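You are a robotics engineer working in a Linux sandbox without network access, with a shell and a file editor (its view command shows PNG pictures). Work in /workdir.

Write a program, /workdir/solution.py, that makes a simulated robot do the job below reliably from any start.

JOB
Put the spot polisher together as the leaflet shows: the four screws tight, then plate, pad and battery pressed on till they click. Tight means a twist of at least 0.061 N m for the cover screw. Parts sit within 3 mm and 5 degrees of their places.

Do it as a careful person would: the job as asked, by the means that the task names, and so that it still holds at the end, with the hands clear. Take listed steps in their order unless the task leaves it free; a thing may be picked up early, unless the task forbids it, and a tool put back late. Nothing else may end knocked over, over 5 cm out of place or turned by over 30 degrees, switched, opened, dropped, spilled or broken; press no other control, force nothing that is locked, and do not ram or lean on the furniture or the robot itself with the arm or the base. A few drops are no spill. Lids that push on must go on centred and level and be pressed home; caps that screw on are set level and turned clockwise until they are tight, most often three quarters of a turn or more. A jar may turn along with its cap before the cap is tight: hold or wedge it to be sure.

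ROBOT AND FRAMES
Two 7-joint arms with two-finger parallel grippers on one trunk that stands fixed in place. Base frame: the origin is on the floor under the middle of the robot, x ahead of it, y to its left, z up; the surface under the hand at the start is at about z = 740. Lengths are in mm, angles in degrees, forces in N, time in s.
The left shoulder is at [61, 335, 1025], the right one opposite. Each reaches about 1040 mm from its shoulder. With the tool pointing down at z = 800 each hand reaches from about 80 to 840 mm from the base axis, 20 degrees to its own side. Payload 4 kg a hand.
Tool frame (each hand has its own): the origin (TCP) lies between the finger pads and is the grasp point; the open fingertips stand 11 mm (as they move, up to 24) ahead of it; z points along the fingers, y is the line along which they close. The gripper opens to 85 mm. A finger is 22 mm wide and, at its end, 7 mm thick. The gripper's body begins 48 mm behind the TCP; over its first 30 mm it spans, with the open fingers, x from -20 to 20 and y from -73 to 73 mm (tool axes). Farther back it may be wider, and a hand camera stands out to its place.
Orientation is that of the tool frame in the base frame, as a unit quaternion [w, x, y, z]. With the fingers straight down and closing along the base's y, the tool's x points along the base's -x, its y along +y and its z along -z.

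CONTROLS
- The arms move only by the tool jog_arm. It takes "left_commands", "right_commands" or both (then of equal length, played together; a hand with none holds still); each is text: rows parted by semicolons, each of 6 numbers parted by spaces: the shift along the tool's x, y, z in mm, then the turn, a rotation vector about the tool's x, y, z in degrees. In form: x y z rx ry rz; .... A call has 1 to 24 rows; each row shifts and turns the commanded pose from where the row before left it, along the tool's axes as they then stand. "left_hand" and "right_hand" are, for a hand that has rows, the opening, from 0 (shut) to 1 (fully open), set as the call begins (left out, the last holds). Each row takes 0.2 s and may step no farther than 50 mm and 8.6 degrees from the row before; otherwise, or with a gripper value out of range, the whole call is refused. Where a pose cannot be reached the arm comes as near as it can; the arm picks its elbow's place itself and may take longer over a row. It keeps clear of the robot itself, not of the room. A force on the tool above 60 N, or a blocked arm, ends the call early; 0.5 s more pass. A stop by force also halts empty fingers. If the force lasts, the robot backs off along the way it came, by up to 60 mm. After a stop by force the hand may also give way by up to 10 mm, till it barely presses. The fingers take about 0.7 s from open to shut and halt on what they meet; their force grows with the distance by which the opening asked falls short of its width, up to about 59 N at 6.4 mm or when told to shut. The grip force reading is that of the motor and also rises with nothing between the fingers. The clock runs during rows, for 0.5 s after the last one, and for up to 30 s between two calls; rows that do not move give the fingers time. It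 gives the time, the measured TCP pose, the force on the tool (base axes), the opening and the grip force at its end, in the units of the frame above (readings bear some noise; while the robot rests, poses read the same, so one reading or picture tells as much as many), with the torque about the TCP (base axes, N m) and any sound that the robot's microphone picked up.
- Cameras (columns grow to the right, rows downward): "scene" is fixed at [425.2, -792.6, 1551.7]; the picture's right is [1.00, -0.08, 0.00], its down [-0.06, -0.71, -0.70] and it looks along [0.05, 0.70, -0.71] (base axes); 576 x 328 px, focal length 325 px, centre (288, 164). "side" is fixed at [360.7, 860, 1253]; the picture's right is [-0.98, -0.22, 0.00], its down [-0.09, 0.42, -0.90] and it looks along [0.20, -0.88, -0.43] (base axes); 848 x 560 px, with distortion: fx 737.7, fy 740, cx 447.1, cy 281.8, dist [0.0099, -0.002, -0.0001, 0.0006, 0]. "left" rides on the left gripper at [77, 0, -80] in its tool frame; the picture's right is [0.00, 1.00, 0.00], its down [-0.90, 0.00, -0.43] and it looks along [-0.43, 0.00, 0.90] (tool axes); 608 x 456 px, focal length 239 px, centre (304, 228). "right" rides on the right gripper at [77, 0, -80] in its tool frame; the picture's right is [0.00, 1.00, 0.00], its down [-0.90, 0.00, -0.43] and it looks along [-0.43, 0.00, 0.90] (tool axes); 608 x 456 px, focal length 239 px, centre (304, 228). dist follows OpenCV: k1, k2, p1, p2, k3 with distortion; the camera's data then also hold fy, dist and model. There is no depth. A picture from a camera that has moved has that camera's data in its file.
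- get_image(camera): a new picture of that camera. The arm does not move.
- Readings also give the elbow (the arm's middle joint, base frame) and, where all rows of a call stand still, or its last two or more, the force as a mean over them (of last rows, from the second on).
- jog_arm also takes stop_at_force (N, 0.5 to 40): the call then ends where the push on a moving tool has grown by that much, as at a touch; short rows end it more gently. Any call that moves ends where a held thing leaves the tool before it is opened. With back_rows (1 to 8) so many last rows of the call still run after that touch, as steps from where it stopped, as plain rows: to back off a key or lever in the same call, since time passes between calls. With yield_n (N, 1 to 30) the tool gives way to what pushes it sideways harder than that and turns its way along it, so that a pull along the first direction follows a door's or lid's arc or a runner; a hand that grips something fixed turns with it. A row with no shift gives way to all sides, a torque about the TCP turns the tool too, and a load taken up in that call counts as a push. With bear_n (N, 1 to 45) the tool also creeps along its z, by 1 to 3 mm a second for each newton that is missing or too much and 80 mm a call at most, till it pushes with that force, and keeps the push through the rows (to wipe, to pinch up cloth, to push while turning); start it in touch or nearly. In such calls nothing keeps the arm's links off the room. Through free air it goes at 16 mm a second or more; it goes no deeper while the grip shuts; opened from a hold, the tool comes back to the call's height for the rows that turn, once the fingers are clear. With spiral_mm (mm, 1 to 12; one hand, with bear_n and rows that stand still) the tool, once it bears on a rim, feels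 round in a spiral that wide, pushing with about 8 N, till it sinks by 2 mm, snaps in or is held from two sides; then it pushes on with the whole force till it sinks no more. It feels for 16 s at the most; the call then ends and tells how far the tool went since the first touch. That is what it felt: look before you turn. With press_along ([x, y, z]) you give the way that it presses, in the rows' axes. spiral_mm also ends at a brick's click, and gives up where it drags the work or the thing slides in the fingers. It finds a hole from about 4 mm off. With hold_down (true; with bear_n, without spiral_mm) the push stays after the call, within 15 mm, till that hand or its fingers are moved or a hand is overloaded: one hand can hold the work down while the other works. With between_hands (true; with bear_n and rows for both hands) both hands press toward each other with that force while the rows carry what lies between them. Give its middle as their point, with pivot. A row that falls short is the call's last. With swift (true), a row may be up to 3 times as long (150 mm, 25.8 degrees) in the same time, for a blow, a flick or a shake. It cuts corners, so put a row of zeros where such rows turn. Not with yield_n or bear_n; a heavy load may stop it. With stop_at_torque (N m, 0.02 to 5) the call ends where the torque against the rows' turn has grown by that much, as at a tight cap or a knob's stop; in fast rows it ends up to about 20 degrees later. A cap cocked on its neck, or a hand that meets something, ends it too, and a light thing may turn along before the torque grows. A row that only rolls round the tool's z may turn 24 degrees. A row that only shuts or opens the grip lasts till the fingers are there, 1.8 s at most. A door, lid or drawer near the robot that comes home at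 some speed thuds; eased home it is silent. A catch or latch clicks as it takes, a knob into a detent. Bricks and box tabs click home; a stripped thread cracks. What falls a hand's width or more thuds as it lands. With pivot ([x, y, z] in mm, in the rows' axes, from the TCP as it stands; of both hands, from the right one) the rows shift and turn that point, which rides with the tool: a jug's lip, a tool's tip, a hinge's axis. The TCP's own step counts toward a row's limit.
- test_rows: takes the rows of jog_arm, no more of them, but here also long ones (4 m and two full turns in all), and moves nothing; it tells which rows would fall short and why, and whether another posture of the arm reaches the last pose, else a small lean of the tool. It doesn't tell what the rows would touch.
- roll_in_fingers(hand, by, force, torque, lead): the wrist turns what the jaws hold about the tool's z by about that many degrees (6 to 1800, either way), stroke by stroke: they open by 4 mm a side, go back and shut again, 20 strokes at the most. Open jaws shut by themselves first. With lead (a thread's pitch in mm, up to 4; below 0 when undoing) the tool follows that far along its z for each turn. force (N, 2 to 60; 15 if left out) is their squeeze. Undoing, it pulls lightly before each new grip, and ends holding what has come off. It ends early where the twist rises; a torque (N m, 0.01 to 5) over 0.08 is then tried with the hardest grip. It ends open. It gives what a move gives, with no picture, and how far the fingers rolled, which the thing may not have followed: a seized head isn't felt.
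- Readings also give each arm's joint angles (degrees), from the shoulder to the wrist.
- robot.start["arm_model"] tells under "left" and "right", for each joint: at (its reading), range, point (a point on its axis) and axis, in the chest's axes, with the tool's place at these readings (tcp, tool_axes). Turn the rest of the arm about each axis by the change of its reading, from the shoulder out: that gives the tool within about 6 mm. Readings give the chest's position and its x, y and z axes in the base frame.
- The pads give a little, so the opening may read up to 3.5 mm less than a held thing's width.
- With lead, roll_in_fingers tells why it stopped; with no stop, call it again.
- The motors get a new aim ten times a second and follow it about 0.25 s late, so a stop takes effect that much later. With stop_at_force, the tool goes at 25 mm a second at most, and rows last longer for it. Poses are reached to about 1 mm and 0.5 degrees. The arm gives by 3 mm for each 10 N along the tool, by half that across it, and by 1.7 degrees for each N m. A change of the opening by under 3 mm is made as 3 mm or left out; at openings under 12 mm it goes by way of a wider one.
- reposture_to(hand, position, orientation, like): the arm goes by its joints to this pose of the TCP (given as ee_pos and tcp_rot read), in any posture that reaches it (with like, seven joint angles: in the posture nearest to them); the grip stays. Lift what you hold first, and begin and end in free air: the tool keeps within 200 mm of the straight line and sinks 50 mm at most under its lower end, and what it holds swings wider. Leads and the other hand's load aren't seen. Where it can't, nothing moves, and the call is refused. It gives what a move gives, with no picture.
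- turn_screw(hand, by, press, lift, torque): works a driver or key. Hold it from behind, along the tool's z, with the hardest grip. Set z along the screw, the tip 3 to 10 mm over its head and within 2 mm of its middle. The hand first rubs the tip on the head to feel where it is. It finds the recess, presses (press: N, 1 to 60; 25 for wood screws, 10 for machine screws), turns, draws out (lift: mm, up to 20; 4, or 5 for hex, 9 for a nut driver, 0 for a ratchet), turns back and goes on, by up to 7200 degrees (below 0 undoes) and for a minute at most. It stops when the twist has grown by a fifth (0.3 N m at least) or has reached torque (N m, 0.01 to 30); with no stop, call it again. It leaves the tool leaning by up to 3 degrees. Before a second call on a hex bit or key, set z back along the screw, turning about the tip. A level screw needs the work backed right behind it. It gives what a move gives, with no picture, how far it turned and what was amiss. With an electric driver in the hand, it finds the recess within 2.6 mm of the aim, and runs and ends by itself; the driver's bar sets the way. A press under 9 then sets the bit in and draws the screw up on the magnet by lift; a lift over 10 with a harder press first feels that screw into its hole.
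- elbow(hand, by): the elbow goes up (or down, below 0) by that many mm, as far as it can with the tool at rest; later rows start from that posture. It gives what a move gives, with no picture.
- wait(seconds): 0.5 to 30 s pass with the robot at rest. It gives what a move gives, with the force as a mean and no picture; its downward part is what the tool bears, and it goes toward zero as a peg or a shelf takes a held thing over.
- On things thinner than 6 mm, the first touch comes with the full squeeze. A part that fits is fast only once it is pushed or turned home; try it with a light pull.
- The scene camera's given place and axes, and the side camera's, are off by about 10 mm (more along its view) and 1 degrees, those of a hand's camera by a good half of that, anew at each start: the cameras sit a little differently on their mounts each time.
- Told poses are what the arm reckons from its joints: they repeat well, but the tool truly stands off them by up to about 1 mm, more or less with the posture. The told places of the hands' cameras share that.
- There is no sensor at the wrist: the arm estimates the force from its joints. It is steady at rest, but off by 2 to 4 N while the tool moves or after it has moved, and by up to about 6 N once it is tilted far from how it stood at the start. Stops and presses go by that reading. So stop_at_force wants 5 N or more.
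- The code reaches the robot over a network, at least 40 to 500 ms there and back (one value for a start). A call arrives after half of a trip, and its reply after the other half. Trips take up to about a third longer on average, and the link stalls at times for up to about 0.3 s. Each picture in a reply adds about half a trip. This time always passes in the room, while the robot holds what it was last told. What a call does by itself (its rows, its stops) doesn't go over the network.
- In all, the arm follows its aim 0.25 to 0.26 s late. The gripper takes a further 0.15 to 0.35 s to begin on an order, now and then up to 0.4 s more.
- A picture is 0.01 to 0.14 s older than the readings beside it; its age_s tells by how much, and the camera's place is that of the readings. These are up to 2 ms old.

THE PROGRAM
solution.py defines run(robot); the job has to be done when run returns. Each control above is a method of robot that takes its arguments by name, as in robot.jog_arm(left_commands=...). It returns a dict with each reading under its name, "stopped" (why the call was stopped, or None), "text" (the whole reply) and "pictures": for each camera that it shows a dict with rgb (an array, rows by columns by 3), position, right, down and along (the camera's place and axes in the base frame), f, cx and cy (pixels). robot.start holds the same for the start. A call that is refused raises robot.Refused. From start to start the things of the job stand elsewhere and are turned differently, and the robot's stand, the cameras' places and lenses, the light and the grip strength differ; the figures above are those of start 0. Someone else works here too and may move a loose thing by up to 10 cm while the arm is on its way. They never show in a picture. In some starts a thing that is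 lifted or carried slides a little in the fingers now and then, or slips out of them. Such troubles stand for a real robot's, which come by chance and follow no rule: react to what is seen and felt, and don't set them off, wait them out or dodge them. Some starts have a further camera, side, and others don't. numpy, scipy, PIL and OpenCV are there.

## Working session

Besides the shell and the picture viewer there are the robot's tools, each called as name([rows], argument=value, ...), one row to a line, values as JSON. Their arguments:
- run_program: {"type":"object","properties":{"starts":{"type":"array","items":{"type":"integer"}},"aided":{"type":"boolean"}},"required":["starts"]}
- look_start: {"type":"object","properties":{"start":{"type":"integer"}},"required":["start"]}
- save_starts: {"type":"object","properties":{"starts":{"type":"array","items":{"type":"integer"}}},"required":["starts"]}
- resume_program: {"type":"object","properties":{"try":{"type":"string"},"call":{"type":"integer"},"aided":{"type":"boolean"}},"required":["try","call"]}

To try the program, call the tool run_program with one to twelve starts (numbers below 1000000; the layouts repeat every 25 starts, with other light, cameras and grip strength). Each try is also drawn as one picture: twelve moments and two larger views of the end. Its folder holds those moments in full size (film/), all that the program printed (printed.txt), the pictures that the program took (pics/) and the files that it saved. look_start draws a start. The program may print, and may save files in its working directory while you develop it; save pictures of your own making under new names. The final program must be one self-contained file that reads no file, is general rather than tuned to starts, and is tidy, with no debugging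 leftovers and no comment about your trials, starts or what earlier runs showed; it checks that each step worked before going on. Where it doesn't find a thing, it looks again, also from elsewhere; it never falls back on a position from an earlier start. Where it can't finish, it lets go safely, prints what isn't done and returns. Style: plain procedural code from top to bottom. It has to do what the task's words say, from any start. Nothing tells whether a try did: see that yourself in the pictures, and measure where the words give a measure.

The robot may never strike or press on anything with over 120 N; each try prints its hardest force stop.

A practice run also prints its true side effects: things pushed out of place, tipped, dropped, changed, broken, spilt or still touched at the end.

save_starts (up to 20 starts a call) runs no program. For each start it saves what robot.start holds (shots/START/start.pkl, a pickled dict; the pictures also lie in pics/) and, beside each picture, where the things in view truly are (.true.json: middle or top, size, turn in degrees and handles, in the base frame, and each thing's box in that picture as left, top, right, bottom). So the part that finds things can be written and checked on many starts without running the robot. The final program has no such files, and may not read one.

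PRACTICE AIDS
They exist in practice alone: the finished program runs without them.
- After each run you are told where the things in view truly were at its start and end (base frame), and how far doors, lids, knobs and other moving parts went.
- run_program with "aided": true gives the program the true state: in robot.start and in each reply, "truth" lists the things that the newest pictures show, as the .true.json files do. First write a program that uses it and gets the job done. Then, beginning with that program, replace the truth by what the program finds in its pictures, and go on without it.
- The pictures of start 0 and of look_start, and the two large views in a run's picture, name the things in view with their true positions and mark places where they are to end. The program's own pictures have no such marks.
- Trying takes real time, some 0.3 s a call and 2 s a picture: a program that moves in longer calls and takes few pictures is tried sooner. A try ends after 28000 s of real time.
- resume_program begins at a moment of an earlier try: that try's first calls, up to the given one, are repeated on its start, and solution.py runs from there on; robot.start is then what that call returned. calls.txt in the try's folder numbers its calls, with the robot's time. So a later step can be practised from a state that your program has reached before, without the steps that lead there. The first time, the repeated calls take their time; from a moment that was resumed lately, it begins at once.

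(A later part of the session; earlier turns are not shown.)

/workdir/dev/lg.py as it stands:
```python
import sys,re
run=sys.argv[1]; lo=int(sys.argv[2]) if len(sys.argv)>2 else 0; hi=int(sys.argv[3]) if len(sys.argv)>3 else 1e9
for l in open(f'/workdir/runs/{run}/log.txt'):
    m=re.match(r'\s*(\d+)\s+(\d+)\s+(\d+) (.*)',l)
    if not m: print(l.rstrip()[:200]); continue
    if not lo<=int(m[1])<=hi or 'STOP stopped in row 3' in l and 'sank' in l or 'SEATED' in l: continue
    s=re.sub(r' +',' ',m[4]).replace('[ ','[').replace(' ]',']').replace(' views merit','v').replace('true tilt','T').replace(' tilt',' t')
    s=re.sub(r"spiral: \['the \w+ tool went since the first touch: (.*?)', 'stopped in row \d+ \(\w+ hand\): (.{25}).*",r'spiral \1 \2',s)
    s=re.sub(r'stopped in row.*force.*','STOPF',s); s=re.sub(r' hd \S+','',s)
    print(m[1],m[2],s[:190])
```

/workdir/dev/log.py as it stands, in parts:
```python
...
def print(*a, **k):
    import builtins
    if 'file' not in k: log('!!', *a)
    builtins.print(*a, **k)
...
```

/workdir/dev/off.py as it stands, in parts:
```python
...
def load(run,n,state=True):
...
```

run_program(starts=[5,7,9,12], aided=true)

```text
start 5: the program ran to its end; ended at 1255 s after 507 calls; force stops 0; side effects: none; picture: runs/021_start5/film.png
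truly, at the start (base frame, mm): small red bearing middle [522.0, 374.0, 746.0], turned 161.0 degrees; spindle gear middle [453.0, -355.0, 755.0], turned -72.0 degrees; gear cover middle [534.0, 220.0, 751.0], turned 18.0 degrees; large blue bearing middle [690.0, -42.0, 747.0], turned 18.0 degrees; spindle spacer middle [771.0, -38.0, 744.0], turned -20.0 degrees; brass counterweight middle [432.0, 0.0, 746.0], turned 9.0 degrees; head shroud middle [718.0, 138.0, 761.0], turned -141.0 degrees; cover screw middle [387.0, -184.0, 743.0], turned 155.0 degrees; cover screw middle [799.0, -304.0, 743.0], turned -51.0 degrees; cover screw middle [712.0, -288.0, 754.0], turned 125.0 degrees; cover screw middle [411.0, -66.0, 743.0], turned -104.0 degrees; backing plate middle [642.0, -257.0, 755.0], turned 130.0 degrees; spot pad middle [709.0, 325.0, 751.0], turned -5.0 degrees; slim battery pack middle [756.0, -408.0, 769.0], turned -151.0 degrees; tee hex key middle [605.0, -345.0, 797.0], turned -90.0 degrees
truly, at the end (base frame, mm): small red bearing middle [580.0, 89.0, 788.0], turned -52.0 degrees; spindle gear middle [581.0, 89.0, 825.0], turned 30.0 degrees; gear cover middle [580.0, 89.0, 814.0], turned 0.0 degrees; large blue bearing middle [581.0, 89.0, 825.0], turned 65.0 degrees; spindle spacer middle [581.0, 89.0, 837.0], turned 4.0 degrees; brass counterweight middle [581.0, 85.0, 847.0], turned -92.0 degrees; head shroud middle [580.0, 89.0, 830.0], turned 40.0 degrees; cover screw middle [607.0, 63.0, 807.0], turned -37.0 degrees; cover screw middle [553.0, 117.0, 807.0], turned -172.0 degrees; cover screw middle [553.0, 63.0, 807.0], turned -109.0 degrees; cover screw middle [607.0, 117.0, 807.0], turned 86.0 degrees; backing plate middle [581.0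, 89.0, 869.0], turned 156.0 degrees; spot pad middle [581.0, 89.0, 889.0], turned 99.0 degrees; slim battery pack middle [580.0, -130.0, 809.0], turned 90.0 degrees; tee hex key middle [605.0, -345.0, 797.0], turned -90.0 degrees
The spot polisher is assembled.

start 7: the program ran to its end; ended at 1248 s after 546 calls; force stops 0; side effects: none; picture: runs/021_start7/film.png
truly, at the start (base frame, mm): small red bearing middle [683.0, -44.0, 746.0], turned 158.0 degrees; spindle gear middle [657.0, 70.0, 776.0], turned 60.0 degrees; gear cover middle [698.0, 233.0, 751.0], turned 171.0 degrees; large blue bearing middle [786.0, 91.0, 747.0], turned 95.0 degrees; spindle spacer middle [602.0, 235.0, 744.0], turned -4.0 degrees; brass counterweight middle [499.0, 342.0, 746.0], turned 118.0 degrees; head shroud middle [365.0, 118.0, 761.0], turned 73.0 degrees; cover screw middle [429.0, 10.0, 743.0], turned -169.0 degrees; cover screw middle [768.0, -319.0, 743.0], turned -10.0 degrees; cover screw middle [454.0, -284.0, 743.0], turned 0.0 degrees; cover screw middle [605.0, -362.0, 743.0], turned -119.0 degrees; backing plate middle [770.0, -34.0, 755.0], turned -153.0 degrees; spot pad middle [534.0, 257.0, 751.0], turned -21.0 degrees; slim battery pack middle [494.0, -196.0, 769.0], turned -25.0 degrees; tee hex key middle [605.0, -295.0, 797.0], turned -90.0 degrees
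truly, at the end (base frame, mm): small red bearing middle [580.0, 140.0, 788.0], turned -7.0 degrees; spindle gear middle [581.0, 140.0, 825.0], turned 56.0 degrees; gear cover middle [580.0, 140.0, 814.0], turned 90.0 degrees; large blue bearing middle [581.0, 140.0, 825.0], turned 57.0 degrees; spindle spacer middle [581.0, 140.0, 837.0], turned -157.0 degrees; brass counterweight middle [581.0, 135.0, 847.0], turned -91.0 degrees; head shroud middle [580.0, 139.0, 830.0], turned -70.0 degrees; cover screw middle [553.0, 113.0, 807.0], turned -145.0 degrees; cover screw middle [607.0, 113.0, 807.0], turned -112.0 degrees; cover screw middle [607.0, 167.0, 807.0], turned 80.0 degrees; cover screw middle [553.0, 167.0, 807.0], turned 112.0 degrees; backing plate middle [581.0, 140.0, 869.0], turned -124.0 degrees; spot pad middle [581.0, 140.0, 889.0], turned -3.0 degrees; slim battery pack middle [580.0, -80.0, 809.0], turned -90.0 degrees; tee hex key middle [605.0, -295.0, 797.0], turned -90.0 degrees
the cover slipped out; trying again
the screw 1 slipped out; trying again
the screw 3 slipped out; trying again
The spot polisher is assembled.

start 9: the program ran to its end; ended at 1466 s after 589 calls; force stops 0; side effects: none; picture: runs/021_start9/film.png
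truly, at the start (base frame, mm): small red bearing middle [663.0, 353.0, 746.0], turned -107.0 degrees; spindle gear middle [501.0, -171.0, 780.0], turned -27.0 degrees; gear cover middle [690.0, 424.0, 751.0], turned 7.0 degrees; large blue bearing middle [759.0, 275.0, 747.0], turned -16.0 degrees; spindle spacer middle [528.0, 102.0, 744.0], turned -113.0 degrees; brass counterweight middle [760.0, 148.0, 746.0], turned 136.0 degrees; head shroud middle [501.0, 247.0, 761.0], turned 95.0 degrees; cover screw middle [605.0, -335.0, 743.0], turned 18.0 degrees; cover screw middle [809.0, -74.0, 743.0], turned 4.0 degrees; cover screw middle [777.0, -305.0, 743.0], turned 84.0 degrees; backing plate middle [903.0, 369.0, 755.0], turned -16.0 degrees; spot pad middle [481.0, -19.0, 751.0], turned 147.0 degrees; slim battery pack middle [830.0, -194.0, 771.0], turned 162.0 degrees; tee hex key middle [655.0, -245.0, 797.0], turned -90.0 degrees
truly, at the end (base frame, mm): small red bearing middle [631.0, 190.0, 788.0], turned 6.0 degrees; spindle gear middle [631.0, 189.0, 825.0], turned 121.0 degrees; gear cover middle [630.0, 190.0, 814.0], turned 0.0 degrees; large blue bearing middle [631.0, 190.0, 825.0], turned -22.0 degrees; spindle spacer middle [631.0, 190.0, 837.0], turned 97.0 degrees; brass counterweight middle [630.0, 185.0, 847.0], turned -92.0 degrees; head shroud middle [630.0, 190.0, 830.0], turned 128.0 degrees; cover screw middle [657.0, 163.0, 807.0], turned -107.0 degrees; cover screw middle [657.0, 217.0, 807.0], turned -107.0 degrees; cover screw middle [603.0, 163.0, 807.0], turned -145.0 degrees; backing plate middle [631.0, 189.0, 869.0], turned 11.0 degrees; spot pad middle [631.0, 189.0, 889.0], turned 17.0 degrees; slim battery pack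 middle [630.0, -30.0, 809.0], turned -89.0 degrees; tee hex key middle [655.0, -245.0, 797.0], turned -90.0 degrees
The spot polisher is assembled.

start 12: the program ran to its end; ended at 430 s after 193 calls; force stops 0; side effects: none; picture: runs/021_start12/film.png
truly, at the start (base frame, mm): small red bearing middle [766.0, 120.0, 746.0], turned 45.0 degrees; spindle gear middle [601.0, -195.0, 791.0], turned -117.0 degrees; gear cover middle [472.0, 340.0, 751.0], turned -4.0 degrees; large blue bearing middle [752.0, 175.0, 747.0], turned 176.0 degrees; spindle spacer middle [506.0, 247.0, 744.0], turned 13.0 degrees; brass counterweight middle [721.0, 412.0, 746.0], turned 150.0 degrees; head shroud middle [728.0, -79.0, 761.0], turned -100.0 degrees; cover screw middle [755.0, -330.0, 743.0], turned 15.0 degrees; cover screw middle [667.0, -331.0, 743.0], turned -19.0 degrees; cover screw middle [495.0, -106.0, 743.0], turned 145.0 degrees; cover screw middle [501.0, -232.0, 743.0], turned 45.0 degrees; backing plate middle [803.0, -232.0, 755.0], turned -15.0 degrees; spot pad middle [698.0, 93.0, 751.0], turned 143.0 degrees; slim battery pack middle [421.0, -100.0, 769.0], turned 161.0 degrees; tee hex key middle [605.0, -295.0, 797.0], turned -90.0 degrees
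truly, at the end (base frame, mm): small red bearing middle [580.0, 140.0, 788.0], turned -52.0 degrees; spindle gear middle [580.0, 140.0, 825.0], turned -59.0 degrees; gear cover middle [580.0, 140.0, 814.0], turned 0.0 degrees; large blue bearing middle [752.0, 175.0, 747.0], turned 176.0 degrees; spindle spacer middle [506.0, 247.0, 744.0], turned 13.0 degrees; brass counterweight middle [721.0, 412.0, 746.0], turned 150.0 degrees; head shroud middle [728.0, -79.0, 761.0], turned -100.0 degrees; cover screw middle [755.0, -330.0, 743.0], turned 15.0 degrees; cover screw middle [553.0, 167.0, 807.0], turned 127.0 degrees; cover screw middle [495.0, -106.0, 743.0], turned 145.0 degrees; cover screw middle [501.0, -232.0, 743.0], turned 45.0 degrees; backing plate middle [803.0, -232.0, 755.0], turned -15.0 degrees; spot pad middle [698.0, 93.0, 751.0], turned 143.0 degrees; slim battery pack middle [421.0, -100.0, 769.0], turned 161.0 degrees; tee hex key middle [605.0, -294.0, 797.0], turned -90.0 degrees
the right arm was stopped: out of reach; trying again
the right arm was stopped: out of reach; trying again
the right arm was stopped: out of reach; trying again
the right arm was stopped: out of reach; trying again
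the right arm was stopped: out of reach; trying again
the right arm was stopped: out of reach; trying again
the right arm was stopped: out of reach; trying again
the right arm was stopped: out of reach; trying again
the right arm was stopped: out of reach; trying again
the right arm was stopped: out of reach; trying again
the right arm was stopped: out of reach; trying again
the right arm was stopped: out of reach; trying again
the right arm was stopped: out of reach; trying again
the right arm was stopped: out of reach; trying again
Stopped: the work on the screw 2 does not check out. Not done: mount screw 2, mount screw 3, mount screw 4, mount blue bearing, mount spacer, mount counterweight, mount shroud, mount plate, press plate, mount pad, press pad, mount battery, press battery.
```

```bash
cd /workdir; python3 dev/lg.py 021_start12 | awk '/mount screw 2/,0' | head -12 | cut -c1-170; grep -n "" runs/021_start12/jogs.txt | tail -36 | head -14 | cut -c1-230; echo; python3 dev/lg.py 021_start9 | grep -v "press aim\|hold slid\|took" | awk '/mount screw 1/,/mount blue/' | cut -c1-170
```

```text
157 372 == mount screw 2
166 391  seen screw 2 3v 0.73 [754.8 -330.6 744.4] t 84.0 yaw -98.9 | err [-0.2 -0.6 1.4] T 83 yaw 15.0 3s
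166 391  plan right w8 pitch-30 lean54 x-8.5 d3.0 o28/20 c6.8 [607.3 112.4 800.4] 2s
168 398  REACH
168 398 !! the right arm was stopped: out of reach; trying again
172 403  REACH
172 403 !! the right arm was stopped: out of reach; trying again
176 408  REACH
176 408 !! the right arm was stopped: out of reach; trying again
180 413  REACH
180 413 !! the right arm was stopped: out of reach; trying again
182 414  REACH
103:149 right 24 [ 361.2 -213.3  -55.   -17.9    1.9 -168.5] {} aim0 [522.2 184.  865.6] -> [ 394.2 -421.1  984.2] F [-1.4, 1.1, 0.6] w 19.9 0.0 J [ -67.   56. -110.  110. -125.  -94.   88.] 
104:150 right 6 [ 31.8  73.8 -14.5  -0.1  -3.5 -22. ] {} aim0 [ 396.4 -421.1  984.5] -> [ 377.4 -498.9  999.4] F [-0.3, 0.2, -0.5] w 19.9 0.0 J [ -74.   64. -116.  103. -122. -107.  119.] 
105:151 left 13 [-42.9 295.  141.7   0.    0.  -10. ] {'left_hand': 1.0} aim0 [ 379.7  499.9 1000.3] -> [462.1 213.1 858.9] F [1.1, -0.1, 1.6] w 85.3 0.0 J [ 18.  28.   2. 108.  -2.  44. -44.] 
106:153 left 24 [ 0.5 38.8  0.3  0.   0.  90. ] {'left_hand': 1.0} aim0 [461.7 212.7 858.9] -> [453.4 171.3 858.9] F [-0.3, 1.5, 0.4] w 85.3 0.0 J [  7.  31. -22. 106.  16.  46.  23.] 
107:154 left 3 [0. 0. 0. 0. 0. 0.] {} aim0 [452.6 170.6 858.6] -> [453.4 171.1 859.1] F [-0.4, 1.6, 0.5] w 85.3 0.0 J [  7.  31. -21. 106.  16.  46.  23.] 
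108:156 left 8 [  38.8 -146.9    0.5   -0.2    0.1    0.4] {'left_hand': 1.0} aim0 [453.4 170.8 858.8] -> [600.2 211.3 858.7] F [-2.0, -0.7, 1.1] w 85.3 0.1 J [  1.  45. -20.  78.  16.  60.  36.] 
109:158 left 15 [-292.6 -162.5 -141.4    0.     0.   -80. ] {} aim0 [600.3 211.1 858.6] -> [382.6 501.8 999.9] F [1.7, -1.0, -0.4] w 85.3 0.1 J [-28.  11.   1. 104.  -0.  66.   9.] 
110:159 right 14 [ 159.  -248.7  188.3   -1.3   14.9   10. ] {'right_hand': 1.0} aim0 [ 377.4 -498.9  999.4] -> [ 648.5 -350.   827.9] F [-1.5, -0.9, 0.3] w 85.3 0.1 J [-33.  71. -80.  87. -95. -80.  96.] 
111:161 right 1 [  4.6   0.  -17.    0.    0.    0. ] {} aim0 [ 648.9 -349.8  827.9] -> [ 649.6 -350.3  845.3] F [-0.8, -0.1, -0.1] w 85.3 0.1 J [-33.  69. -81.  86. -96. -80.  97.] 
112:162 right 7 [ 63.  -65.8  49.4   0.  -15.    0. ] {'right_hand': 1.0} aim0 [ 648.9 -349.8  845.5] -> [ 737.4 -325.4  807.2] F [-0.8, 0.0, 0.6] w 85.3 0.1 J [ -17.   79.  -79.   42. -105.  -90.  125.] 
113:164 right 1 [  0.    0.  -36.2   0.    0.    0. ] {} aim0 [ 737.4 -325.   807.3] -> [ 737.6 -325.3  843.2] F [-0.5, -0.6, 0.2] w 85.3 0.1 J [ -16.   77.  -79.   40. -107.  -93.  127.] 
114:165 right 20 [-53.  -33.4  53.9   0.    0.  -60. ] {'right_hand': 1.0} aim0 [ 737.4 -325.   843.4] -> [ 683.9 -288.5  789.4] F [-1.3, -0.2, 1.6] w 85.3 0.0 J [ -21.   81.  -84.   62. -101.  -89.  170.] 
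115:167 right 2 [  0.    0.  -67.9   0.    0.    0. ] {} aim0 [ 683.6 -288.3  790.1] -> [ 683.4 -288.   858.4] F [-1.2, -0.8, 0.4] w 85.3 0.1 J [ -20.   75.  -86.   58. -105.  -94.  172.] 
116:168 right 15 [-85.1 100.8  10.5  22.8  47.  -51.7] {'right_hand': 0.3352941176470588} aim0 [ 683.6 -288.3  858. ] -> [ 688.4 -294.2  859.1] F [-1.5, -0.2, 0.0] w 27.9 0.0 J [ -21.   83. -103.   58.  -91. -102.  175.] 

122 303 == mount screw 1
131 324  seen screw 1 3v 0.69 [605. -336. 744.] t 84.0 yaw -97.8 | err [-0. -1. 1.] T 83 yaw 18.0 1s
131 324  plan right w8 pitch40 lean44 x8.5 d3.0 o28/20 c6.7 [658.2 163.1 801.9] 2s
141 352  lower from 16 high -0.7 [0.3 0.3] F [1.4, 1.1, -2.0] 
150 371  seen screw 1 3v 0.62 [657.8 163.4 806.] t 1.4 yaw -89.9 | err [0.8 0.4 -1.] T 0 yaw -107.0 1s
150 371 == mount screw 2
159 391  seen screw 2 3v 0.74 [778.7 -306.2 744.3] t 84.0 yaw -125.2 | err [1.7 -1.2 1.3] T 83 yaw 84.0 1s
159 391  plan right STAGE w8 pitch-90 lean6 x0.0 d2.0 o28/20 c12.1 [479.8 -144.3 742.7] 28s
168 441  lower from 12 high -0.4 [-0.5 0.7] F [0.1, 0.9, 0.5] 
179 466  seen screw 2 3v 0.60 [468.9 -150.4 743.9] t 84.0 yaw -150.7 | err [-0.1 -1.4 0.9] T 83 yaw -39.0 1s
179 466  plan left w8 pitch-40 lean44 x-8.5 d3.0 o28/20 c6.9 [604.2 163. 801.9] 2s
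188 494  lower from 16 high -0.3 [0.3 -0.3] F [-1.3, 1.1, 0.4] 
196 510  seen screw 2 3v 0.60 [604.1 163. 806.7] t 0.7 yaw -119.9 | err [1.1 0. -0.3] T 0 yaw -145.0 1s
196 510 == mount screw 3
204 528  seen screw 3 3v 0.66 [744.8 -254.1 744.3] t 84.0 yaw 82.1 | err [-64.2 -180.1 1.3] T 83 yaw 4.0 1s
204 528  no plan
210 569  shoved right [772.7 -259.3 765.] [727.7 -259.3 765.] [727.6 -259.2 795.3]
218 582  seen screw 3 3v 0.67 [700.7 -264.6 744.2] t 84.0 yaw 110.6 | err [1.7 0.4 1.2] T 83 yaw -96.0 1s
227 597  seen screw 3 3v 0.65 [700.8 -264.6 744.3] t 84.0 yaw 110.5 | err [1.8 0.4 1.3] T 83 yaw -96.0 1s
227 597  plan right STAGE w8 pitch80 lean4 x-5.0 d2.0 o28/20 c13.6 [449.8 134.3 742.7] 21s
236 639  lower from 12 high -0.6 [0.4 0.8] F [0.0, 0.4, -0.5] 
247 658  seen screw 3 3v 0.61 [440.1 140.8 744.4] t 84.0 yaw -100.5 | err [1.1 -0.2 1.4] T 83 yaw 37.0 1s
247 658  plan right w8 pitch40 lean44 x8.5 d3.0 o28/20 c6.7 [604.1 217. 801.9] 2s
257 685  lower from 16 high -0.5 [-0. -0.1] F [1.6, 1.1, -0.4] 
267 705  seen screw 3 3v 0.60 [604. 217. 806.6] t 1.2 yaw -179.9 | err [1. 0. -0.4] T 0 yaw -160.0 1s
267 705 == mount screw 4
276 726  seen screw 4 3v 0.68 [809.3 -74.7 744.2] t 84.0 yaw -20.6 | err [0.3 -0.7 1.2] T 83 yaw 4.0 1s
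276 726  no plan
281 769  shoved left [785.1 -53. 766.8] [824.1 -75.5 766.8] [824.2 -75.6 796.8]
291 790  seen screw 4 3v 0.60 [826.1 -84.7 744.3] t 84.0 yaw -105.4 | err [1.1 -0.7 1.3] T 84 yaw 177.0 1s
291 790  no plan
296 826  shoved right [814.9 -112.6 766.9] [814.9 -67.6 766.9] [815. -67.6 797.4]
305 839  seen screw 4 3v 0.65 [831.4 -52.8 744.3] t 84.0 yaw 163.4 | err [0.4 -0.8 1.3] T 84 yaw 172.0 1s
313 852  seen screw 4 3v 0.69 [831.5 -52.5 744.2] t 84.0 yaw 163.4 | err [0.5 -0.5 1.2] T 84 yaw 172.0 1s
313 852  plan right CLAMP w8 pitch-44 lean40 x-14.7 d8.6 o28/20 c22.0 [464.4 -160. 742.7] 27s
322 898  lower from 12 high -0.2 [-0.6 -0.7] F [0.0, 0.1, 1.3] 
333 924  seen screw 4 3v 0.67 [470.8 -149.1 744.] t 84.0 yaw -28.3 | err [0.8 -0.1 1.] T 84 yaw -23.0 1s
333 924  plan left w8 pitch-30 lean54 x-8.5 d3.0 o28/20 c6.5 [658.1 217.1 799.9] 1s
344 955  lower from 18 high 0.3 [0.1 0.2] F [-0.1, -1.3, -0.4] 
353 975  seen screw 4 3v 0.63 [658.1 217.1 806.6] t 1.3 yaw 90.1 | err [1.1 0.1 -0.4] T 0 yaw -107.0 1s
353 975 == mount blue bearing
```

```bash
cd /workdir && grep " right " runs/021_start12/jogs.txt | awk '$1>=128 && $1<=150' | cut -c1-250; python3 dev/lg.py 021_start12 125 150 | cut -c1-170; python3 - <<'EOF'
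import pickle
d=pickle.load(open('/workdir/shots/0/start.pkl','rb')); print(d['arm_model']['left']['range'])
EOF
```

```text
128 right 10 [  62.8 -140.2  160.8   -1.3   14.9   10. ] {'right_hand': 1.0} aim0 [ 379.7 -499.7 1000.1] -> [ 510.8 -405.6  845. ] F [-1.0, -0.1, 1.7] w 85.3 0.1 J [  8.  28.  18. 116.  -8.  23. -16.] 
130 right 1 [ 0.4  0.  -1.4  0.   0.   0. ] {} aim0 [ 510.6 -405.5  845.1] -> [ 510.4 -405.4  846.5] F [-1.3, -0.7, 1.2] w 85.3 0.0 J [  8.  28.  18. 116.  -7.  23. -16.] 
131 right 14 [  33.8 -247.6   79.    -7.2  -12.4   60. ] {'right_hand': 1.0} aim0 [ 510.6 -405.5  846.6] -> [ 745.1 -288.2  789.6] F [-0.2, -0.2, 1.6] w 85.3 0.0 J [ 12.  68.  29.  41. -27.  75. -83.] 
133 right 2 [  0.    0.  -56.1   0.    0.    0. ] {} aim0 [ 745.8 -287.9  789.8] -> [ 745.4 -288.4  846.2] F [0.2, 0.2, -0.1] w 85.3 0.1 J [ 11.  65.  29.  37. -26.  82. -84.] 
134 right 11 [-85.7 109.   39.5  -7.7  28.7  30. ] {'right_hand': 1.0} aim0 [ 745.8 -287.9  845.9] -> [ 651.6 -205.4  794.1] F [0.4, -1.1, 1.7] w 85.3 0.1 J [  29.   78.   41.   26.  -18.  102. -131.] 
136 right 2 [ 32.3   0.  -56.    0.    0.    0. ] {} aim0 [ 651.4 -205.5  794.1] -> [ 651.7 -205.3  858.8] F [-1.2, -1.3, 0.1] w 85.3 0.0 J [  27.   74.   41.   22.  -16.  109. -130.] 
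137 right 24 [  82.6   79.6  -30.5   54.2   -7.5 -145.9] {'right_hand': 0.3352941176470588} aim0 [ 651.4 -205.5  858.7] -> [ 635.4 -349.4  884.7] F [-1.2, 1.6, -0.5] w 28.3 0.1 J [-48.  46. -40. 101. -33.  25.  79.] 
138 right 8 [-88.3  13.2  47.4   2.2   9.3 -19.1] {} aim0 [ 635.7 -350.   884.2] -> [ 633.5 -367.9  785.1] F [-0.1, 1.9, 1.3] w 28.3 0.0 J [-60.  72. -52. 102. -24.  14. 111.] 
140 right 6 [-0.5 -0.4 35.4 -0.  -0.   0. ] {'stop_at_force': 9.0} aim0 [ 633.7 -369.2  785.1] -> [ 651.8 -348.1  763.8] F [-1.0, 0.1, 2.1] w 28.3 0.1 J [-56.  75. -52. 100. -24.  11. 111.] 
141 right 1 [0. 0. 0. 0. 0. 0.] {'right_hand': 0.0} aim0 [ 652.4 -347.9  763.9] -> [ 651.7 -348.1  763.9] F [-0.9, 0.0, 2.1] w 8.0 28.4 J [-56.  75. -52. 100. -24.  11. 111.] 
142 right 5 [ 20.2   0.  -14.7   0.    0.    0. ] {} aim0 [ 652.4 -347.9  763.9] -> [ 652.3 -348.4  789.2] F [-1.5, 2.2, 0.5] w 8.0 28.6 J [-56.  71. -52. 100. -25.  13. 109.] 
143 right 24 [ -97.8 -164.4   27.   -22.1    7.1  149.5] {} aim0 [ 652.4 -348.1  789. ] -> [582.4 -28.5 882.6] F [-1.5, -0.9, 1.1] w 8.0 29.1 J [   5.   45.  -50.  100. -100.  -46.  -28.] 
144 right 18 [-26.2 170.9  -6.4  15.7   9.3  95. ] {} aim0 [582.3 -28.2 884.3] -> [539.5 175.7 852.7] F [-2.8, -1.6, 0.3] w 8.0 29.4 J [  50.   67.  -33.   42. -119.  -84. -107.] 
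146 right 5 [ 9.1 -1.1 14.7  0.  -0.1  0.4] {'stop_at_force': 9.0} aim0 [538.7 175.9 852.5] -> [537.3 174.9 834.4] F [-1.9, -1.0, 1.5] w 8.0 28.7 J [  50.   68.  -33.   44. -119.  -82. -109.] 
147 right 1 [0. 0. 0. 0. 0. 0.] {'right_hand': 0.2411764705882353} aim0 [537.8 175.3 835.3] -> [537.3 174.9 834.5] F [-1.3, -1.0, 1.8] w 19.9 0.0 J [  50.   68.  -33.   44. -119.  -82. -109.] 
148 right 5 [  0.   0. -35.   0.   0.   0.] {} aim0 [537.8 175.3 835.3] -> [521.9 183.9 865.6] F [-0.8, -0.3, 0.9] w 19.9 0.0 J [  51.   66.  -33.   42. -120.  -86. -108.] 
149 right 24 [ 361.2 -213.3  -55.   -17.9    1.9 -168.5] {} aim0 [522.2 184.  865.6] -> [ 394.2 -421.1  984.2] F [-1.4, 1.1, 0.6] w 19.9 0.0 J [ -67.   56. -110.  110. -125.  -94.   88.] 
150 right 6 [ 31.8  73.8 -14.5  -0.1  -3.5 -22. ] {} aim0 [ 396.4 -421.1  984.5] -> [ 377.4 -498.9  999.4] F [-0.3, 0.2, -0.5] w 19.9 0.0 J [ -74.   64. -116.  103. -122. -107.  119.] 
126 301  seen cover 3v 0.68 [580.2 139.2 813.9] t 0.1 yaw -89.8 | err [0.2 -0.8 -0.1] T 0 yaw 0.0 2s
126 301 == mount screw 1
135 319  seen screw 1 3v 0.72 [666.2 -332.6 744.4] t 84.0 yaw -132.1 | err [-0.8 -1.6 1.4] T 83 yaw -19.0 2s
135 319  plan right w8 pitch-30 lean54 x-8.5 d3.0 o28/20 c8.0 [553.3 166.4 800.4] 1s
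142 338  took merit 0.74 w 8.0 g 28.6 short [0. 0. 0.] offset [0.4 -0.6 0.2]
145 347  hold slid [0.2 0.1 0.1] [-0. 0.1 -0.4] w 8.0 g 29.4 offset [-0.4 -0.5 0.] [554.2 167.1 829.2] t 0.2 yaw 150.4 | err [-0.8 -0.9 0.2] T 1 yaw 135.0
146 349  lower from 18 high -0.8 [-0.5 -0.4] F [-1.9, -1.0, 1.5] 
[[-175.0, 175.0], [-126.0, 126.0], [-175.0, 175.0], [2.0, 145.0], [-175.0, 175.0], [-117.0, 117.0], [-175.0, 175.0]]
```

```bash
cd /workdir && python3 dev/lg.py 021_start7 | grep -v "press aim\|seen" | awk '/mount spindle/,/mount screw 4/' | cut -c1-150; echo; python3 dev/lg.py 021_start5 | grep -v "press aim" | awk '/mount screw 4/,/mount blue/' | cut -c1-170
```

```text
58 160 == mount spindle
67 176  plan left w10 pitch20 lean9 x-1.9 d8.8 o30/22 c2.1 [579.8 139.7 785.2] 1s
73 191  took merit 0.50 w 9.7 g 48.4 short [0. 0. 0.] offset [-0.6 -0.1 -0.2]
75 194  hold slid [-0.3 -0. -0.1] [0. 0.6 0.4] w 9.7 g 49.2 offset [-0.4 0.1 -0.3] [580.2 139.9 842.8] t 0.6 yaw 179.6 | err [-0.8 -0.1 0.8] T 0 yaw 5
76 196  lower from 18 high 0.4 [0.6 -0.2] F [0.5, 1.8, 3.8] STOPF
85 213 == mount cover
93 228  plan left w31 pitch0 lean0 x0.0 d0.1 o51/43 c1.6 [579.8 139.7 803.2] 1s
99 244  took merit 0.87 w 32.0 g 47.6 short [0. 0. 0.] offset [0.1 0.4 0.1]
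100 245  STOP stopped in row 5 (left hand): the held thing left the tool; the commanded pose is now the measured one
100 245 !! the cover slipped out; trying again
112 268  plan left w31 pitch0 lean6 x0.0 d0.1 o51/43 c1.7 [579.8 139.7 803.2] 0s
118 283  took merit 0.82 w 31.3 g 48.6 short [0. 0. 0.] offset [-0.2 -0.1 -0.]
120 287  hold slid [0.1 0. 0.1] [-0. 0.1 0.4] w 31.3 g 49.2 offset [-0.1 0.5 0.] [580.1 139.4 884.] t 0.5 yaw 89.6 | err [0.1 -0.6 -0.] T 1 yaw 90.0
121 292  lower from 70 high 2.2 [0.1 0.8] F [1.0, -1.5, 1.2] STOPF
122 302  spiral [0.8, -1.2, -1.7] it sank and bears again, 
131 318 == mount screw 1
140 340  plan right STAGE w8 pitch60 lean24 x5.0 d2.0 o20/20 c13.1 [459.8 174.3 743.1] 26s
146 379  took merit 0.62 w 7.9 g 48.9 short [0. 0. 0.] offset [-1.4 -0.4 0.6]
147 383  STOP stopped in row 17 (right hand): the held thing left the tool; the commanded pose is now the measured one
147 383 !! the screw 1 slipped out; trying again
167 422  plan right w8 pitch-50 lean34 x-8.5 d2.0 o28/20 c8.8 [552.8 166.7 802.2] 1s
174 440  took merit 0.48 w 7.9 g 48.9 short [0. 0. 0.] offset [-0.3 -0. -0.]
176 444  hold slid [0. 0.1 -0.] [-0. -0.1 0.3] w 7.9 g 48.4 offset [-0.2 -0. 0.1] [553. 166.8 829.9] t 0.3 yaw 149.8 | err [0. -0.2 -0.1] T 1 yaw 105.
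177 447  lower from 16 high 0.6 [0.2 0.4] F [0.0, -0.4, 2.8] 
187 468 == mount screw 2
196 490  plan right w8 pitch-30 lean54 x-8.5 d3.0 o28/20 c6.8 [606.8 112.7 800.2] 1s
202 504  took merit 0.47 w 7.9 g 48.7 short [0. 0. 0.] offset [-0.1 -0.6 -0.1]
204 510  hold slid [-0.2 0. -0.] [0. -0.3 -0.4] w 7.9 g 49.1 offset [-0.3 0.6 0.8] [606.4 113.9 831.2] t 0.4 yaw -89.7 | err [-0.6 -0.1 0.2] T 1 yaw -
205 512  lower from 18 high -0.3 [0.2 -0.3] F [0.4, -0.5, 1.4] 
215 533 == mount screw 3
223 550  plan right w8 pitch-30 lean54 x-8.5 d3.0 o28/20 c7.2 [552.8 112.7 800.2] 2s
230 572  took merit 0.57 w 7.9 g 49.4 short [0. 0. 0.] offset [-0.1 0.1 0.4]
231 574  STOP stopped in row 6 (right hand): the held thing left the tool; the commanded pose is now the measured one
231 574 !! the screw 3 slipped out; trying again
249 606  plan right w8 pitch-30 lean54 x-8.5 d3.0 o28/20 c6.8 [552.8 112.7 800.2] 1s
254 621  took merit 0.47 w 7.9 g 48.6 short [0. 0. 0.] offset [-0.7 0.3 0.3]
256 625  hold slid [-0.7 -0.1 -0.2] [0.1 -0.4 -0.3] w 7.9 g 48.9 offset [-0.1 0.6 0.7] [553.7 113.3 830.5] t 0.5 yaw -89.8 | err [-0.3 1.3 0.5] T 1 ya
257 627  lower from 18 high 0.1 [0. 0.3] F [1.3, 1.4, 0.4] 
266 646 == mount screw 4

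236 636 == mount screw 4
245 657 stock table 740.8 H [580.2 89.8 740.8] missing [] 0.50 1s
254 672  seen screw 4 3v 0.50 [711.9 -288.2 755.2] t 3.2 yaw -129.2 | err [-0.1 -0.2 1.2] T 0 yaw 125.0 2s
254 672  no plan
254 672  plan right w8 pitch0 lean3 x5.0 d1.0 o28/20 c7.3 [553.2 62.8 800.8] 6s
260 713  took merit 0.32 w 7.1 g 63.0 short [0. 0. 0.] offset [-0.1 -0.4 0.7]
262 717  hold slid [0.2 0.2 0.1] [-0.1 -0. 0.9] w 7.1 g 62.6 offset [0.1 -0.7 -0.] [553.2 62.3 829.8] t 0.3 yaw -30.6 | err [0.2 0.3 -0.2] T 3 yaw -122.0
263 720  lower from 18 high -0.2 [-0.3 -0.6] F [0.7, 0.4, 2.4] 
272 735  seen screw 4 3v 0.62 [553.3 63. 807.3] t 0.5 yaw -30.0 | err [0.3 0. 0.3] T 0 yaw -109.0 1s
272 735 == mount blue bearing
```

```bash
cd /workdir && ls runs | tr '\n' ' '; ls dev; for r in runs/013* runs/014*; do echo $r; ls $r | head; done; grep -h "took" runs/0{17,18,19,21}_*/log.txt | awk '{print $10}' | sort -n | awk '{printf "%d ", $1}' | tr ' ' '\n' | uniq -c | tr '\n' ' '
```

```text
002_start1 004_start0 005_start0 006_start0 006_start15 006_start5 006_start6 007_start25 008_start0 008_start1 008_start14 008_start17 008_start18 008_start20 008_start22 008_start4 008_start5 008_start6 008_start7 008_start9 009_start0 010_start0 011_start0 011_start25 011_start50 011_start75 012_start75 013_start75 014_start75 015_start0 015_start25 015_start50 015_start75 016_start0 016_start15 016_start20 016_start6 017_start0 017_start15 017_start20 017_start6 018_start0 018_start11 018_start20 018_start3 019_start0 019_start4 019_start5 019_start7 020_start21 020_start7 020_start9 021_start12 021_start5 021_start7 021_start9 an.py
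base.py
build.py
dims.py
ed.py
exp1.py
exp2.py
exp3.py
exp4.py
exp5.py
exp_survey.py
hist.py
lg.py
log.py
meas.py
mo.py
off.py
tplan.py
tsurvey.py
x_repost.py
xh.py
runs/013_start75
calls.txt
film
film.png
log.txt
pics
printed.txt
solution.py
x01_ready.pkl
x01_ready.png
x02_t.pkl
runs/014_start75
calls.txt
film
film.png
log.txt
pics
printed.txt
solution.py
x01_s.pkl
x01_s.png
x02_turned.pkl
      2 5       3 6       1 7       1 8       2 9       1 11       4 28       1 29      11 38      18 39       4 40       1 42       2 43       4 47      26 48       6 49       1 54       4 55       6 57      35 58      16 59       1 60       4 61      16 62       3 63 
```

```bash
cd /workdir && tail -45 runs/013_start75/log.txt | cut -c1-210; echo ------; tail -32 runs/014_start75/log.txt | cut -c1-170; echo; cat dev/exp4.py | cut -c1-200 | head -50
```

```text
   truth cover screw [553.0, 13.0, 802.0] yaw 115.0 tilt 0 [791.0, 814.0]
   back t=251 [557.4   8.2 833.9] F [-4.8, -1.6, 1.3] M [-0.49, -0.17, 0.02] w 12.7 g 0.7  
turn 22 t=254 [551.3  13.9 835.1] F [1.5, -7.9, 2.8] M [-0.1, -0.01, -0.07] w 8.1 g 58.0  
   truth cover screw [664.0, -353.0, 743.0] yaw 148.0 tilt 84 [737.0, 750.0]
   truth cover screw [429.0, -454.0, 743.0] yaw -5.0 tilt 83 [737.0, 750.0]
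   truth cover screw [553.0, 13.0, 802.0] yaw 115.0 tilt 0 [791.0, 814.0]
   back t=258 [557.3   8.1 833.7] F [-3.9, -3.7, -1.4] M [-0.15, 0.24, -0.04] w 12.7 g 1.2  
turn 23 t=260 [551.5  13.8 834.9] F [0.3, -8.7, 0.9] M [-0.36, -0.28, 0.13] w 8.1 g 57.5  
   truth cover screw [664.0, -353.0, 743.0] yaw 148.0 tilt 84 [737.0, 750.0]
   truth cover screw [429.0, -454.0, 743.0] yaw -5.0 tilt 83 [737.0, 750.0]
   truth cover screw [553.0, 13.0, 802.0] yaw 115.0 tilt 0 [791.0, 814.0]
   back t=264 [557.5   7.8 834. ] F [-4.2, -2.6, -0.9] M [-0.32, 0.11, 0.07] w 12.7 g 1.4  
turn 24 t=267 [551.7  13.5 835. ] F [0.5, -8.5, 0.4] M [-0.38, -0.01, 0.23] w 8.1 g 57.8  
   truth cover screw [664.0, -353.0, 743.0] yaw 148.0 tilt 84 [737.0, 750.0]
   truth cover screw [429.0, -454.0, 743.0] yaw -5.0 tilt 83 [737.0, 750.0]
   truth cover screw [553.0, 13.0, 802.0] yaw 114.0 tilt 0 [791.0, 814.0]
   back t=270 [557.4   8.3 834.2] F [-5.6, -2.1, 0.1] M [-0.37, -0.02, 0.07] w 12.7 g 0.6  
turn 25 t=274 [552.   13.8 835. ] F [2.5, -8.9, 2.1] M [-0.27, -0.01, 0.0] w 8.1 g 57.6  
   truth cover screw [664.0, -353.0, 743.0] yaw 148.0 tilt 84 [737.0, 750.0]
   truth cover screw [429.0, -454.0, 743.0] yaw -5.0 tilt 83 [737.0, 750.0]
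   truth cover screw [553.0, 13.0, 802.0] yaw 114.0 tilt 0 [791.0, 814.0]
   back t=278 [557.2   8.5 834.2] F [-5.9, -2.7, 0.5] M [-0.47, -0.16, 0.21] w 12.7 g 0.9  
turn 26 t=280 [552.4  13.5 834.9] F [2.3, -10.3, 1.9] M [-0.1, -0.06, -0.06] w 8.1 g 57.6  
   truth cover screw [664.0, -353.0, 743.0] yaw 148.0 tilt 84 [737.0, 750.0]
   truth cover screw [429.0, -454.0, 743.0] yaw -5.0 tilt 83 [737.0, 750.0]
   truth cover screw [553.0, 13.0, 802.0] yaw 114.0 tilt 0 [791.0, 814.0]
   back t=284 [557.2   8.4 834.1] F [-7.2, -3.0, 1.5] M [-0.44, -0.05, 0.16] w 12.7 g 1.3  
turn 27 t=287 [552.3  13.4 835. ] F [2.9, -10.6, -0.1] M [-0.38, -0.1, -0.19] w 8.1 g 57.6  
   truth cover screw [664.0, -353.0, 743.0] yaw 148.0 tilt 84 [737.0, 750.0]
   truth cover screw [429.0, -454.0, 743.0] yaw -5.0 tilt 83 [737.0, 750.0]
   truth cover screw [553.0, 13.0, 802.0] yaw 114.0 tilt 0 [791.0, 814.0]
   back t=291 [557.4   8.  834.3] F [-8.0, -3.2, 0.3] M [-0.34, -0.06, 0.18] w 13.3 g 2.0  
turn 28 t=294 [552.6  13.6 835. ] F [1.0, -10.8, 2.6] M [-0.3, -0.15, 0.08] w 8.1 g 57.6  
   truth cover screw [664.0, -353.0, 743.0] yaw 148.0 tilt 84 [737.0, 750.0]
   truth cover screw [429.0, -454.0, 743.0] yaw -5.0 tilt 83 [737.0, 750.0]
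   truth cover screw [553.0, 13.0, 802.0] yaw 114.0 tilt 0 [791.0, 814.0]
   back t=297 [557.4   8.3 834.4] F [-6.7, -3.0, 0.1] M [-0.44, -0.13, -0.11] w 13.3 g 1.6  
turn 29 t=300 [552.8  13.6 834.9] F [0.2, -11.0, 0.3] M [-0.2, -0.44, 0.03] w 8.1 g 58.3  
   truth cover screw [664.0, -353.0, 743.0] yaw 148.0 tilt 84 [737.0, 750.0]
   truth cover screw [429.0, -454.0, 743.0] yaw -5.0 tilt 83 [737.0, 750.0]
   truth cover screw [553.0, 13.0, 802.0] yaw 114.0 tilt 0 [791.0, 814.0]
   back t=303 [557.4   8.  834.5] F [-8.2, -3.5, 0.1] M [-0.56, -0.09, 0.03] w 13.3 g 1.9  
   truth cover screw [664.0, -353.0, 743.0] yaw 148.0 tilt 84 [737.0, 750.0]
   truth cover screw [429.0, -454.0, 743.0] yaw -5.0 tilt 83 [737.0, 750.0]
   truth cover screw [553.0, 13.0, 802.0] yaw 115.0 tilt 0 [791.0, 814.0]
------
   truth cover screw [664.0, -353.0, 743.0] yaw 148.0 tilt 84 [737.0, 750.0]
   truth cover screw [429.0, -454.0, 743.0] yaw -5.0 tilt 83 [737.0, 750.0]
   truth cover screw [553.0, 13.0, 802.0] yaw 115.0 tilt 0 [791.0, 814.0]
turn 0.200 t=508 [552.5  13.2 925.3] F [0.1, 1.2, 1.5] M [-0.05, 0.01, 0.11] w 16.1 g 57.5 the twist has grown {'turned': 0.0}
       the twist has grown
   truth cover screw [670.0, -163.0, 743.0] yaw 38.0 tilt 83 [737.0, 750.0]
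   truth cover screw [664.0, -353.0, 743.0] yaw 148.0 tilt 84 [737.0, 750.0]
   truth cover screw [429.0, -454.0, 743.0] yaw -5.0 tilt 83 [737.0, 750.0]
   truth cover screw [553.0, 13.0, 802.0] yaw 105.0 tilt 0 [791.0, 814.0]
turn 0.300 t=563 [553.   13.1 924.4] F [-0.4, 0.4, 1.2] M [0.03, -0.02, -0.12] w 16.1 g 57.7 the twist has grown {'turned': 4.0}
       the twist has grown
   truth cover screw [670.0, -163.0, 743.0] yaw 38.0 tilt 83 [737.0, 750.0]
   truth cover screw [664.0, -353.0, 743.0] yaw 148.0 tilt 84 [737.0, 750.0]
   truth cover screw [429.0, -454.0, 743.0] yaw -5.0 tilt 83 [737.0, 750.0]
   truth cover screw [553.0, 13.0, 802.0] yaw 89.0 tilt 0 [791.0, 814.0]
turn 0.500 t=581 [552.5  12.4 924.4] F [0.0, 1.0, 0.4] M [-0.01, -0.04, 0.0] w 16.1 g 58.1 the twist has grown {'turned': 19.0}
       the twist has grown
   truth cover screw [670.0, -163.0, 743.0] yaw 38.0 tilt 83 [737.0, 750.0]
   truth cover screw [664.0, -353.0, 743.0] yaw 148.0 tilt 84 [737.0, 750.0]
   truth cover screw [429.0, -454.0, 743.0] yaw -5.0 tilt 83 [737.0, 750.0]
   truth cover screw [553.0, 13.0, 802.0] yaw 82.0 tilt 0 [791.0, 814.0]
turn 0.800 t=638 [552.9  12.3 924.2] F [0.9, 2.3, 1.1] M [-0.2, -0.01, 0.31] w 16.1 g 57.8 the twist has grown {'turned': 41.0}
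       the twist has grown
   truth cover screw [664.0, -353.0, 743.0] yaw 148.0 tilt 84 [737.0, 750.0]
   truth cover screw [429.0, -454.0, 743.0] yaw -5.0 tilt 83 [737.0, 750.0]
   truth cover screw [553.0, 13.0, 802.0] yaw 38.0 tilt 0 [791.0, 814.0]
turn 1.200 t=664 [537.8   8.  968.1] F [-1.1, 0.4, 0.0] M [0.08, -0.15, -0.11] w 16.1 g 57.3 the bit has slid off the head {'turned': 0.0}
       the bit has slid off the head
   truth cover screw [670.0, -163.0, 743.0] yaw 38.0 tilt 83 [737.0, 750.0]
   truth cover screw [664.0, -353.0, 743.0] yaw 148.0 tilt 84 [737.0, 750.0]
   truth cover screw [429.0, -454.0, 743.0] yaw -5.0 tilt 83 [737.0, 750.0]
   truth cover screw [553.0, 13.0, 802.0] yaw -28.0 tilt 0 [791.0, 814.0]

def run(robot):
    setup(robot); h='left'
    hole=np.array([553,13,0.])
    def pose(phi,tip): return tool_pose((hole[0],hole[1],tip+24.1),45+phi)@shift(x=-6.)
    go(h,at(S['aim'][h],z=920),at(pose(0,0),z=920),at(pose(0,0),z=870),width=14); resync(h)
    A=60; tip=809
    go(h,pose(0,tip),stride=15); snap('ready',h)
    go(h,pose(A,tip))
    for k in range(30):
        r=jog(h,[S['aim'][h]]+[pose(A-2*A*t,tip) for t in np.arange(1,7)/6],0,swift=True); rep('turn %d'%k,h,r)
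        if k%5==0 or k>18: snap('t',h,['screw'])
        if r['stopped']: grip(h,13); go(h,pose(-A,tip))
        r=jog(h,[S['aim'][h]]+[pose(-A+2*A*t,tip) for t in np.arange(1,7)/6],13,swift=True)
        if k>18 or r['stopped']: rep('   back',h,r)
    snap('end',h,['screw'])
```

```bash
cd /workdir && grep -v "tilt 8[34]" runs/014_start75/log.txt | head -24 | cut -c1-170; echo; grep -v "tilt 8[34]\|back" runs/013_start75/log.txt | grep truth | awk '{printf "%s ", $8}'; echo; cat dev/exp5.py | cut -c1-220; ls shots | wc -l; python3 - <<'EOF'
import pickle
d=pickle.load(open('/workdir/shots/12/start.pkl','rb')); print([k for k in d]); print(d['text'][:600])
EOF
```

```text
   truth cover screw [553.0, 13.0, 803.0] yaw 14.0 tilt 0 [791.0, 814.0]
key t=233 [ 605.  -395.5  857. ] F [-0.8, 0.2, 0.2] M [0.08, -0.06, 0.08] w 16.1 g 58.0  
turn 0.040 t=309 [551.  11. 925.] F [0.8, -1.5, -0.7] M [0.23, -0.18, 0.05] w 16.1 g 58.1 the twist has grown {'turned': 141.0}
       the twist has grown
   truth cover screw [553.0, 13.0, 802.0] yaw 152.0 tilt 0 [791.0, 814.0]
turn 0.061 t=366 [553.   12.5 924.7] F [1.5, 0.6, -0.1] M [-0.05, 0.33, 0.01] w 16.1 g 57.3 the twist has grown {'turned': 0.0}
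       the twist has grown
   truth cover screw [553.0, 13.0, 802.0] yaw 138.0 tilt 0 [791.0, 814.0]
turn 0.061 t=382 [552.2  12.4 924.9] F [0.4, 0.9, 0.4] M [-0.01, 0.21, 0.02] w 16.1 g 57.8 the twist has grown {'turned': 0.0}
       the twist has grown
   truth cover screw [553.0, 13.0, 802.0] yaw 127.0 tilt 0 [791.0, 814.0]
turn 0.100 t=440 [552.3  13.1 924.7] F [1.1, 1.3, 0.8] M [0.04, 0.23, 0.0] w 16.1 g 57.7 the twist has grown {'turned': 5.0}
       the twist has grown
   truth cover screw [553.0, 13.0, 802.0] yaw 122.0 tilt 0 [791.0, 814.0]
turn 0.150 t=455 [551.7  13.7 924.5] F [0.7, -0.4, 0.6] M [0.07, 0.19, -0.07] w 16.1 g 57.8 the twist has grown {'turned': 5.0}
       the twist has grown
   truth cover screw [553.0, 13.0, 802.0] yaw 115.0 tilt 0 [791.0, 814.0]
turn 0.200 t=508 [552.5  13.2 925.3] F [0.1, 1.2, 1.5] M [-0.05, 0.01, 0.11] w 16.1 g 57.5 the twist has grown {'turned': 0.0}
       the twist has grown
   truth cover screw [553.0, 13.0, 802.0] yaw 105.0 tilt 0 [791.0, 814.0]
turn 0.300 t=563 [553.   13.1 924.4] F [-0.4, 0.4, 1.2] M [0.03, -0.02, -0.12] w 16.1 g 57.7 the twist has grown {'turned': 4.0}
       the twist has grown
   truth cover screw [553.0, 13.0, 802.0] yaw 89.0 tilt 0 [791.0, 814.0]
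turn 0.500 t=581 [552.5  12.4 924.4] F [0.0, 1.0, 0.4] M [-0.01, -0.04, 0.0] w 16.1 g 58.1 the twist has grown {'turned': 19.0}

29.0 143.0 -93.0 79.0 121.0 116.0 115.0 115.0 115.0 114.0 114.0 114.0 114.0 114.0 114.0 115.0 
def run(robot):
    setup(robot); h='left'; hole=np.array([553,13,0.])
    go(h,at(S['aim'][h],z=900)); snap('s',h,['screw']); park(h); h='right'
    K=tool_pose((605,-395,843),90)@shift(z=-tipz(16)+10)
    go(h,at(K,z=940),at(K,30),width=40); resync(h); go(h,K); r=grip(h,0); rep('key',h,r)
    go(h,at(K,50),stride=15)
    Q=tool_pose((hole[0],hole[1],814+6+K[2,3]-743),45)
    go(h,at(K,z=1000),at(Q,z=1000),at(Q,10)); resync(h)
    for tq in (0.04,0.061,0.061,0.1,0.15,0.2,0.3,0.5,0.8,1.2):
        go(h,at(Q,4)); resync(h); go(h,Q)
        r=call('turn_screw',hand=h,by=720,press=10,lift=5,torque=tq); rep('turn %.3f'%tq,h,r); log('      ',r['stopped']); snap('turned',h,['screw'])
        S['aim'][h]=where(h); go(h,at(S['aim'][h],10)); resync(h)
40
['stopped', 'text', 'clock', 'left_ee_pos', 'left_tcp_rot', 'left_force', 'left_wrist_torque', 'left_grip_width', 'left_grip_force', 'left_joint angles', 'left_elbow', 'right_ee_pos', 'right_tcp_rot', 'right_force', 'right_wrist_torque', 'right_grip_width', 'right_grip_force', 'right_joint angles', 'right_elbow', 'chest position', 'chest axes', 'pictures', 'arm_model']
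clock: 0.0
left_ee_pos: [461.8, 285.8, 1067.7]
left_tcp_rot: [0.0, 0.0, 1.0, 0.0]
left_force: [0.0, 0.0, 0.0]
left_wrist_torque: [0.0, 0.0, 0.0]
left_grip_width: 85.3
left_grip_force: 0.1
left_joint angles: [134.3, -44.8, 79.3, 89.0, 44.3, 98.2, 128.7]
left_elbow: [271.0, 531.2, 1328.0]
right_ee_pos: [434.7, -150.3, 1097.9]
right_tcp_rot: [0.0, 0.0, 1.0, 0.0]
right_force: [0.0, 0.0, 0.0]
right_wrist_torque: [0.0, 0.0, 0.0]
right_grip_width: 85.3
right_grip_force: 0.0
right_joint angles: [2.3, 16.8, -32.3, 79.7, 8.9, 86.0, 145.9]
right_elbow: [179.0, -332.1, 1429.0]
chest position: [-0.0, -0.1,
```

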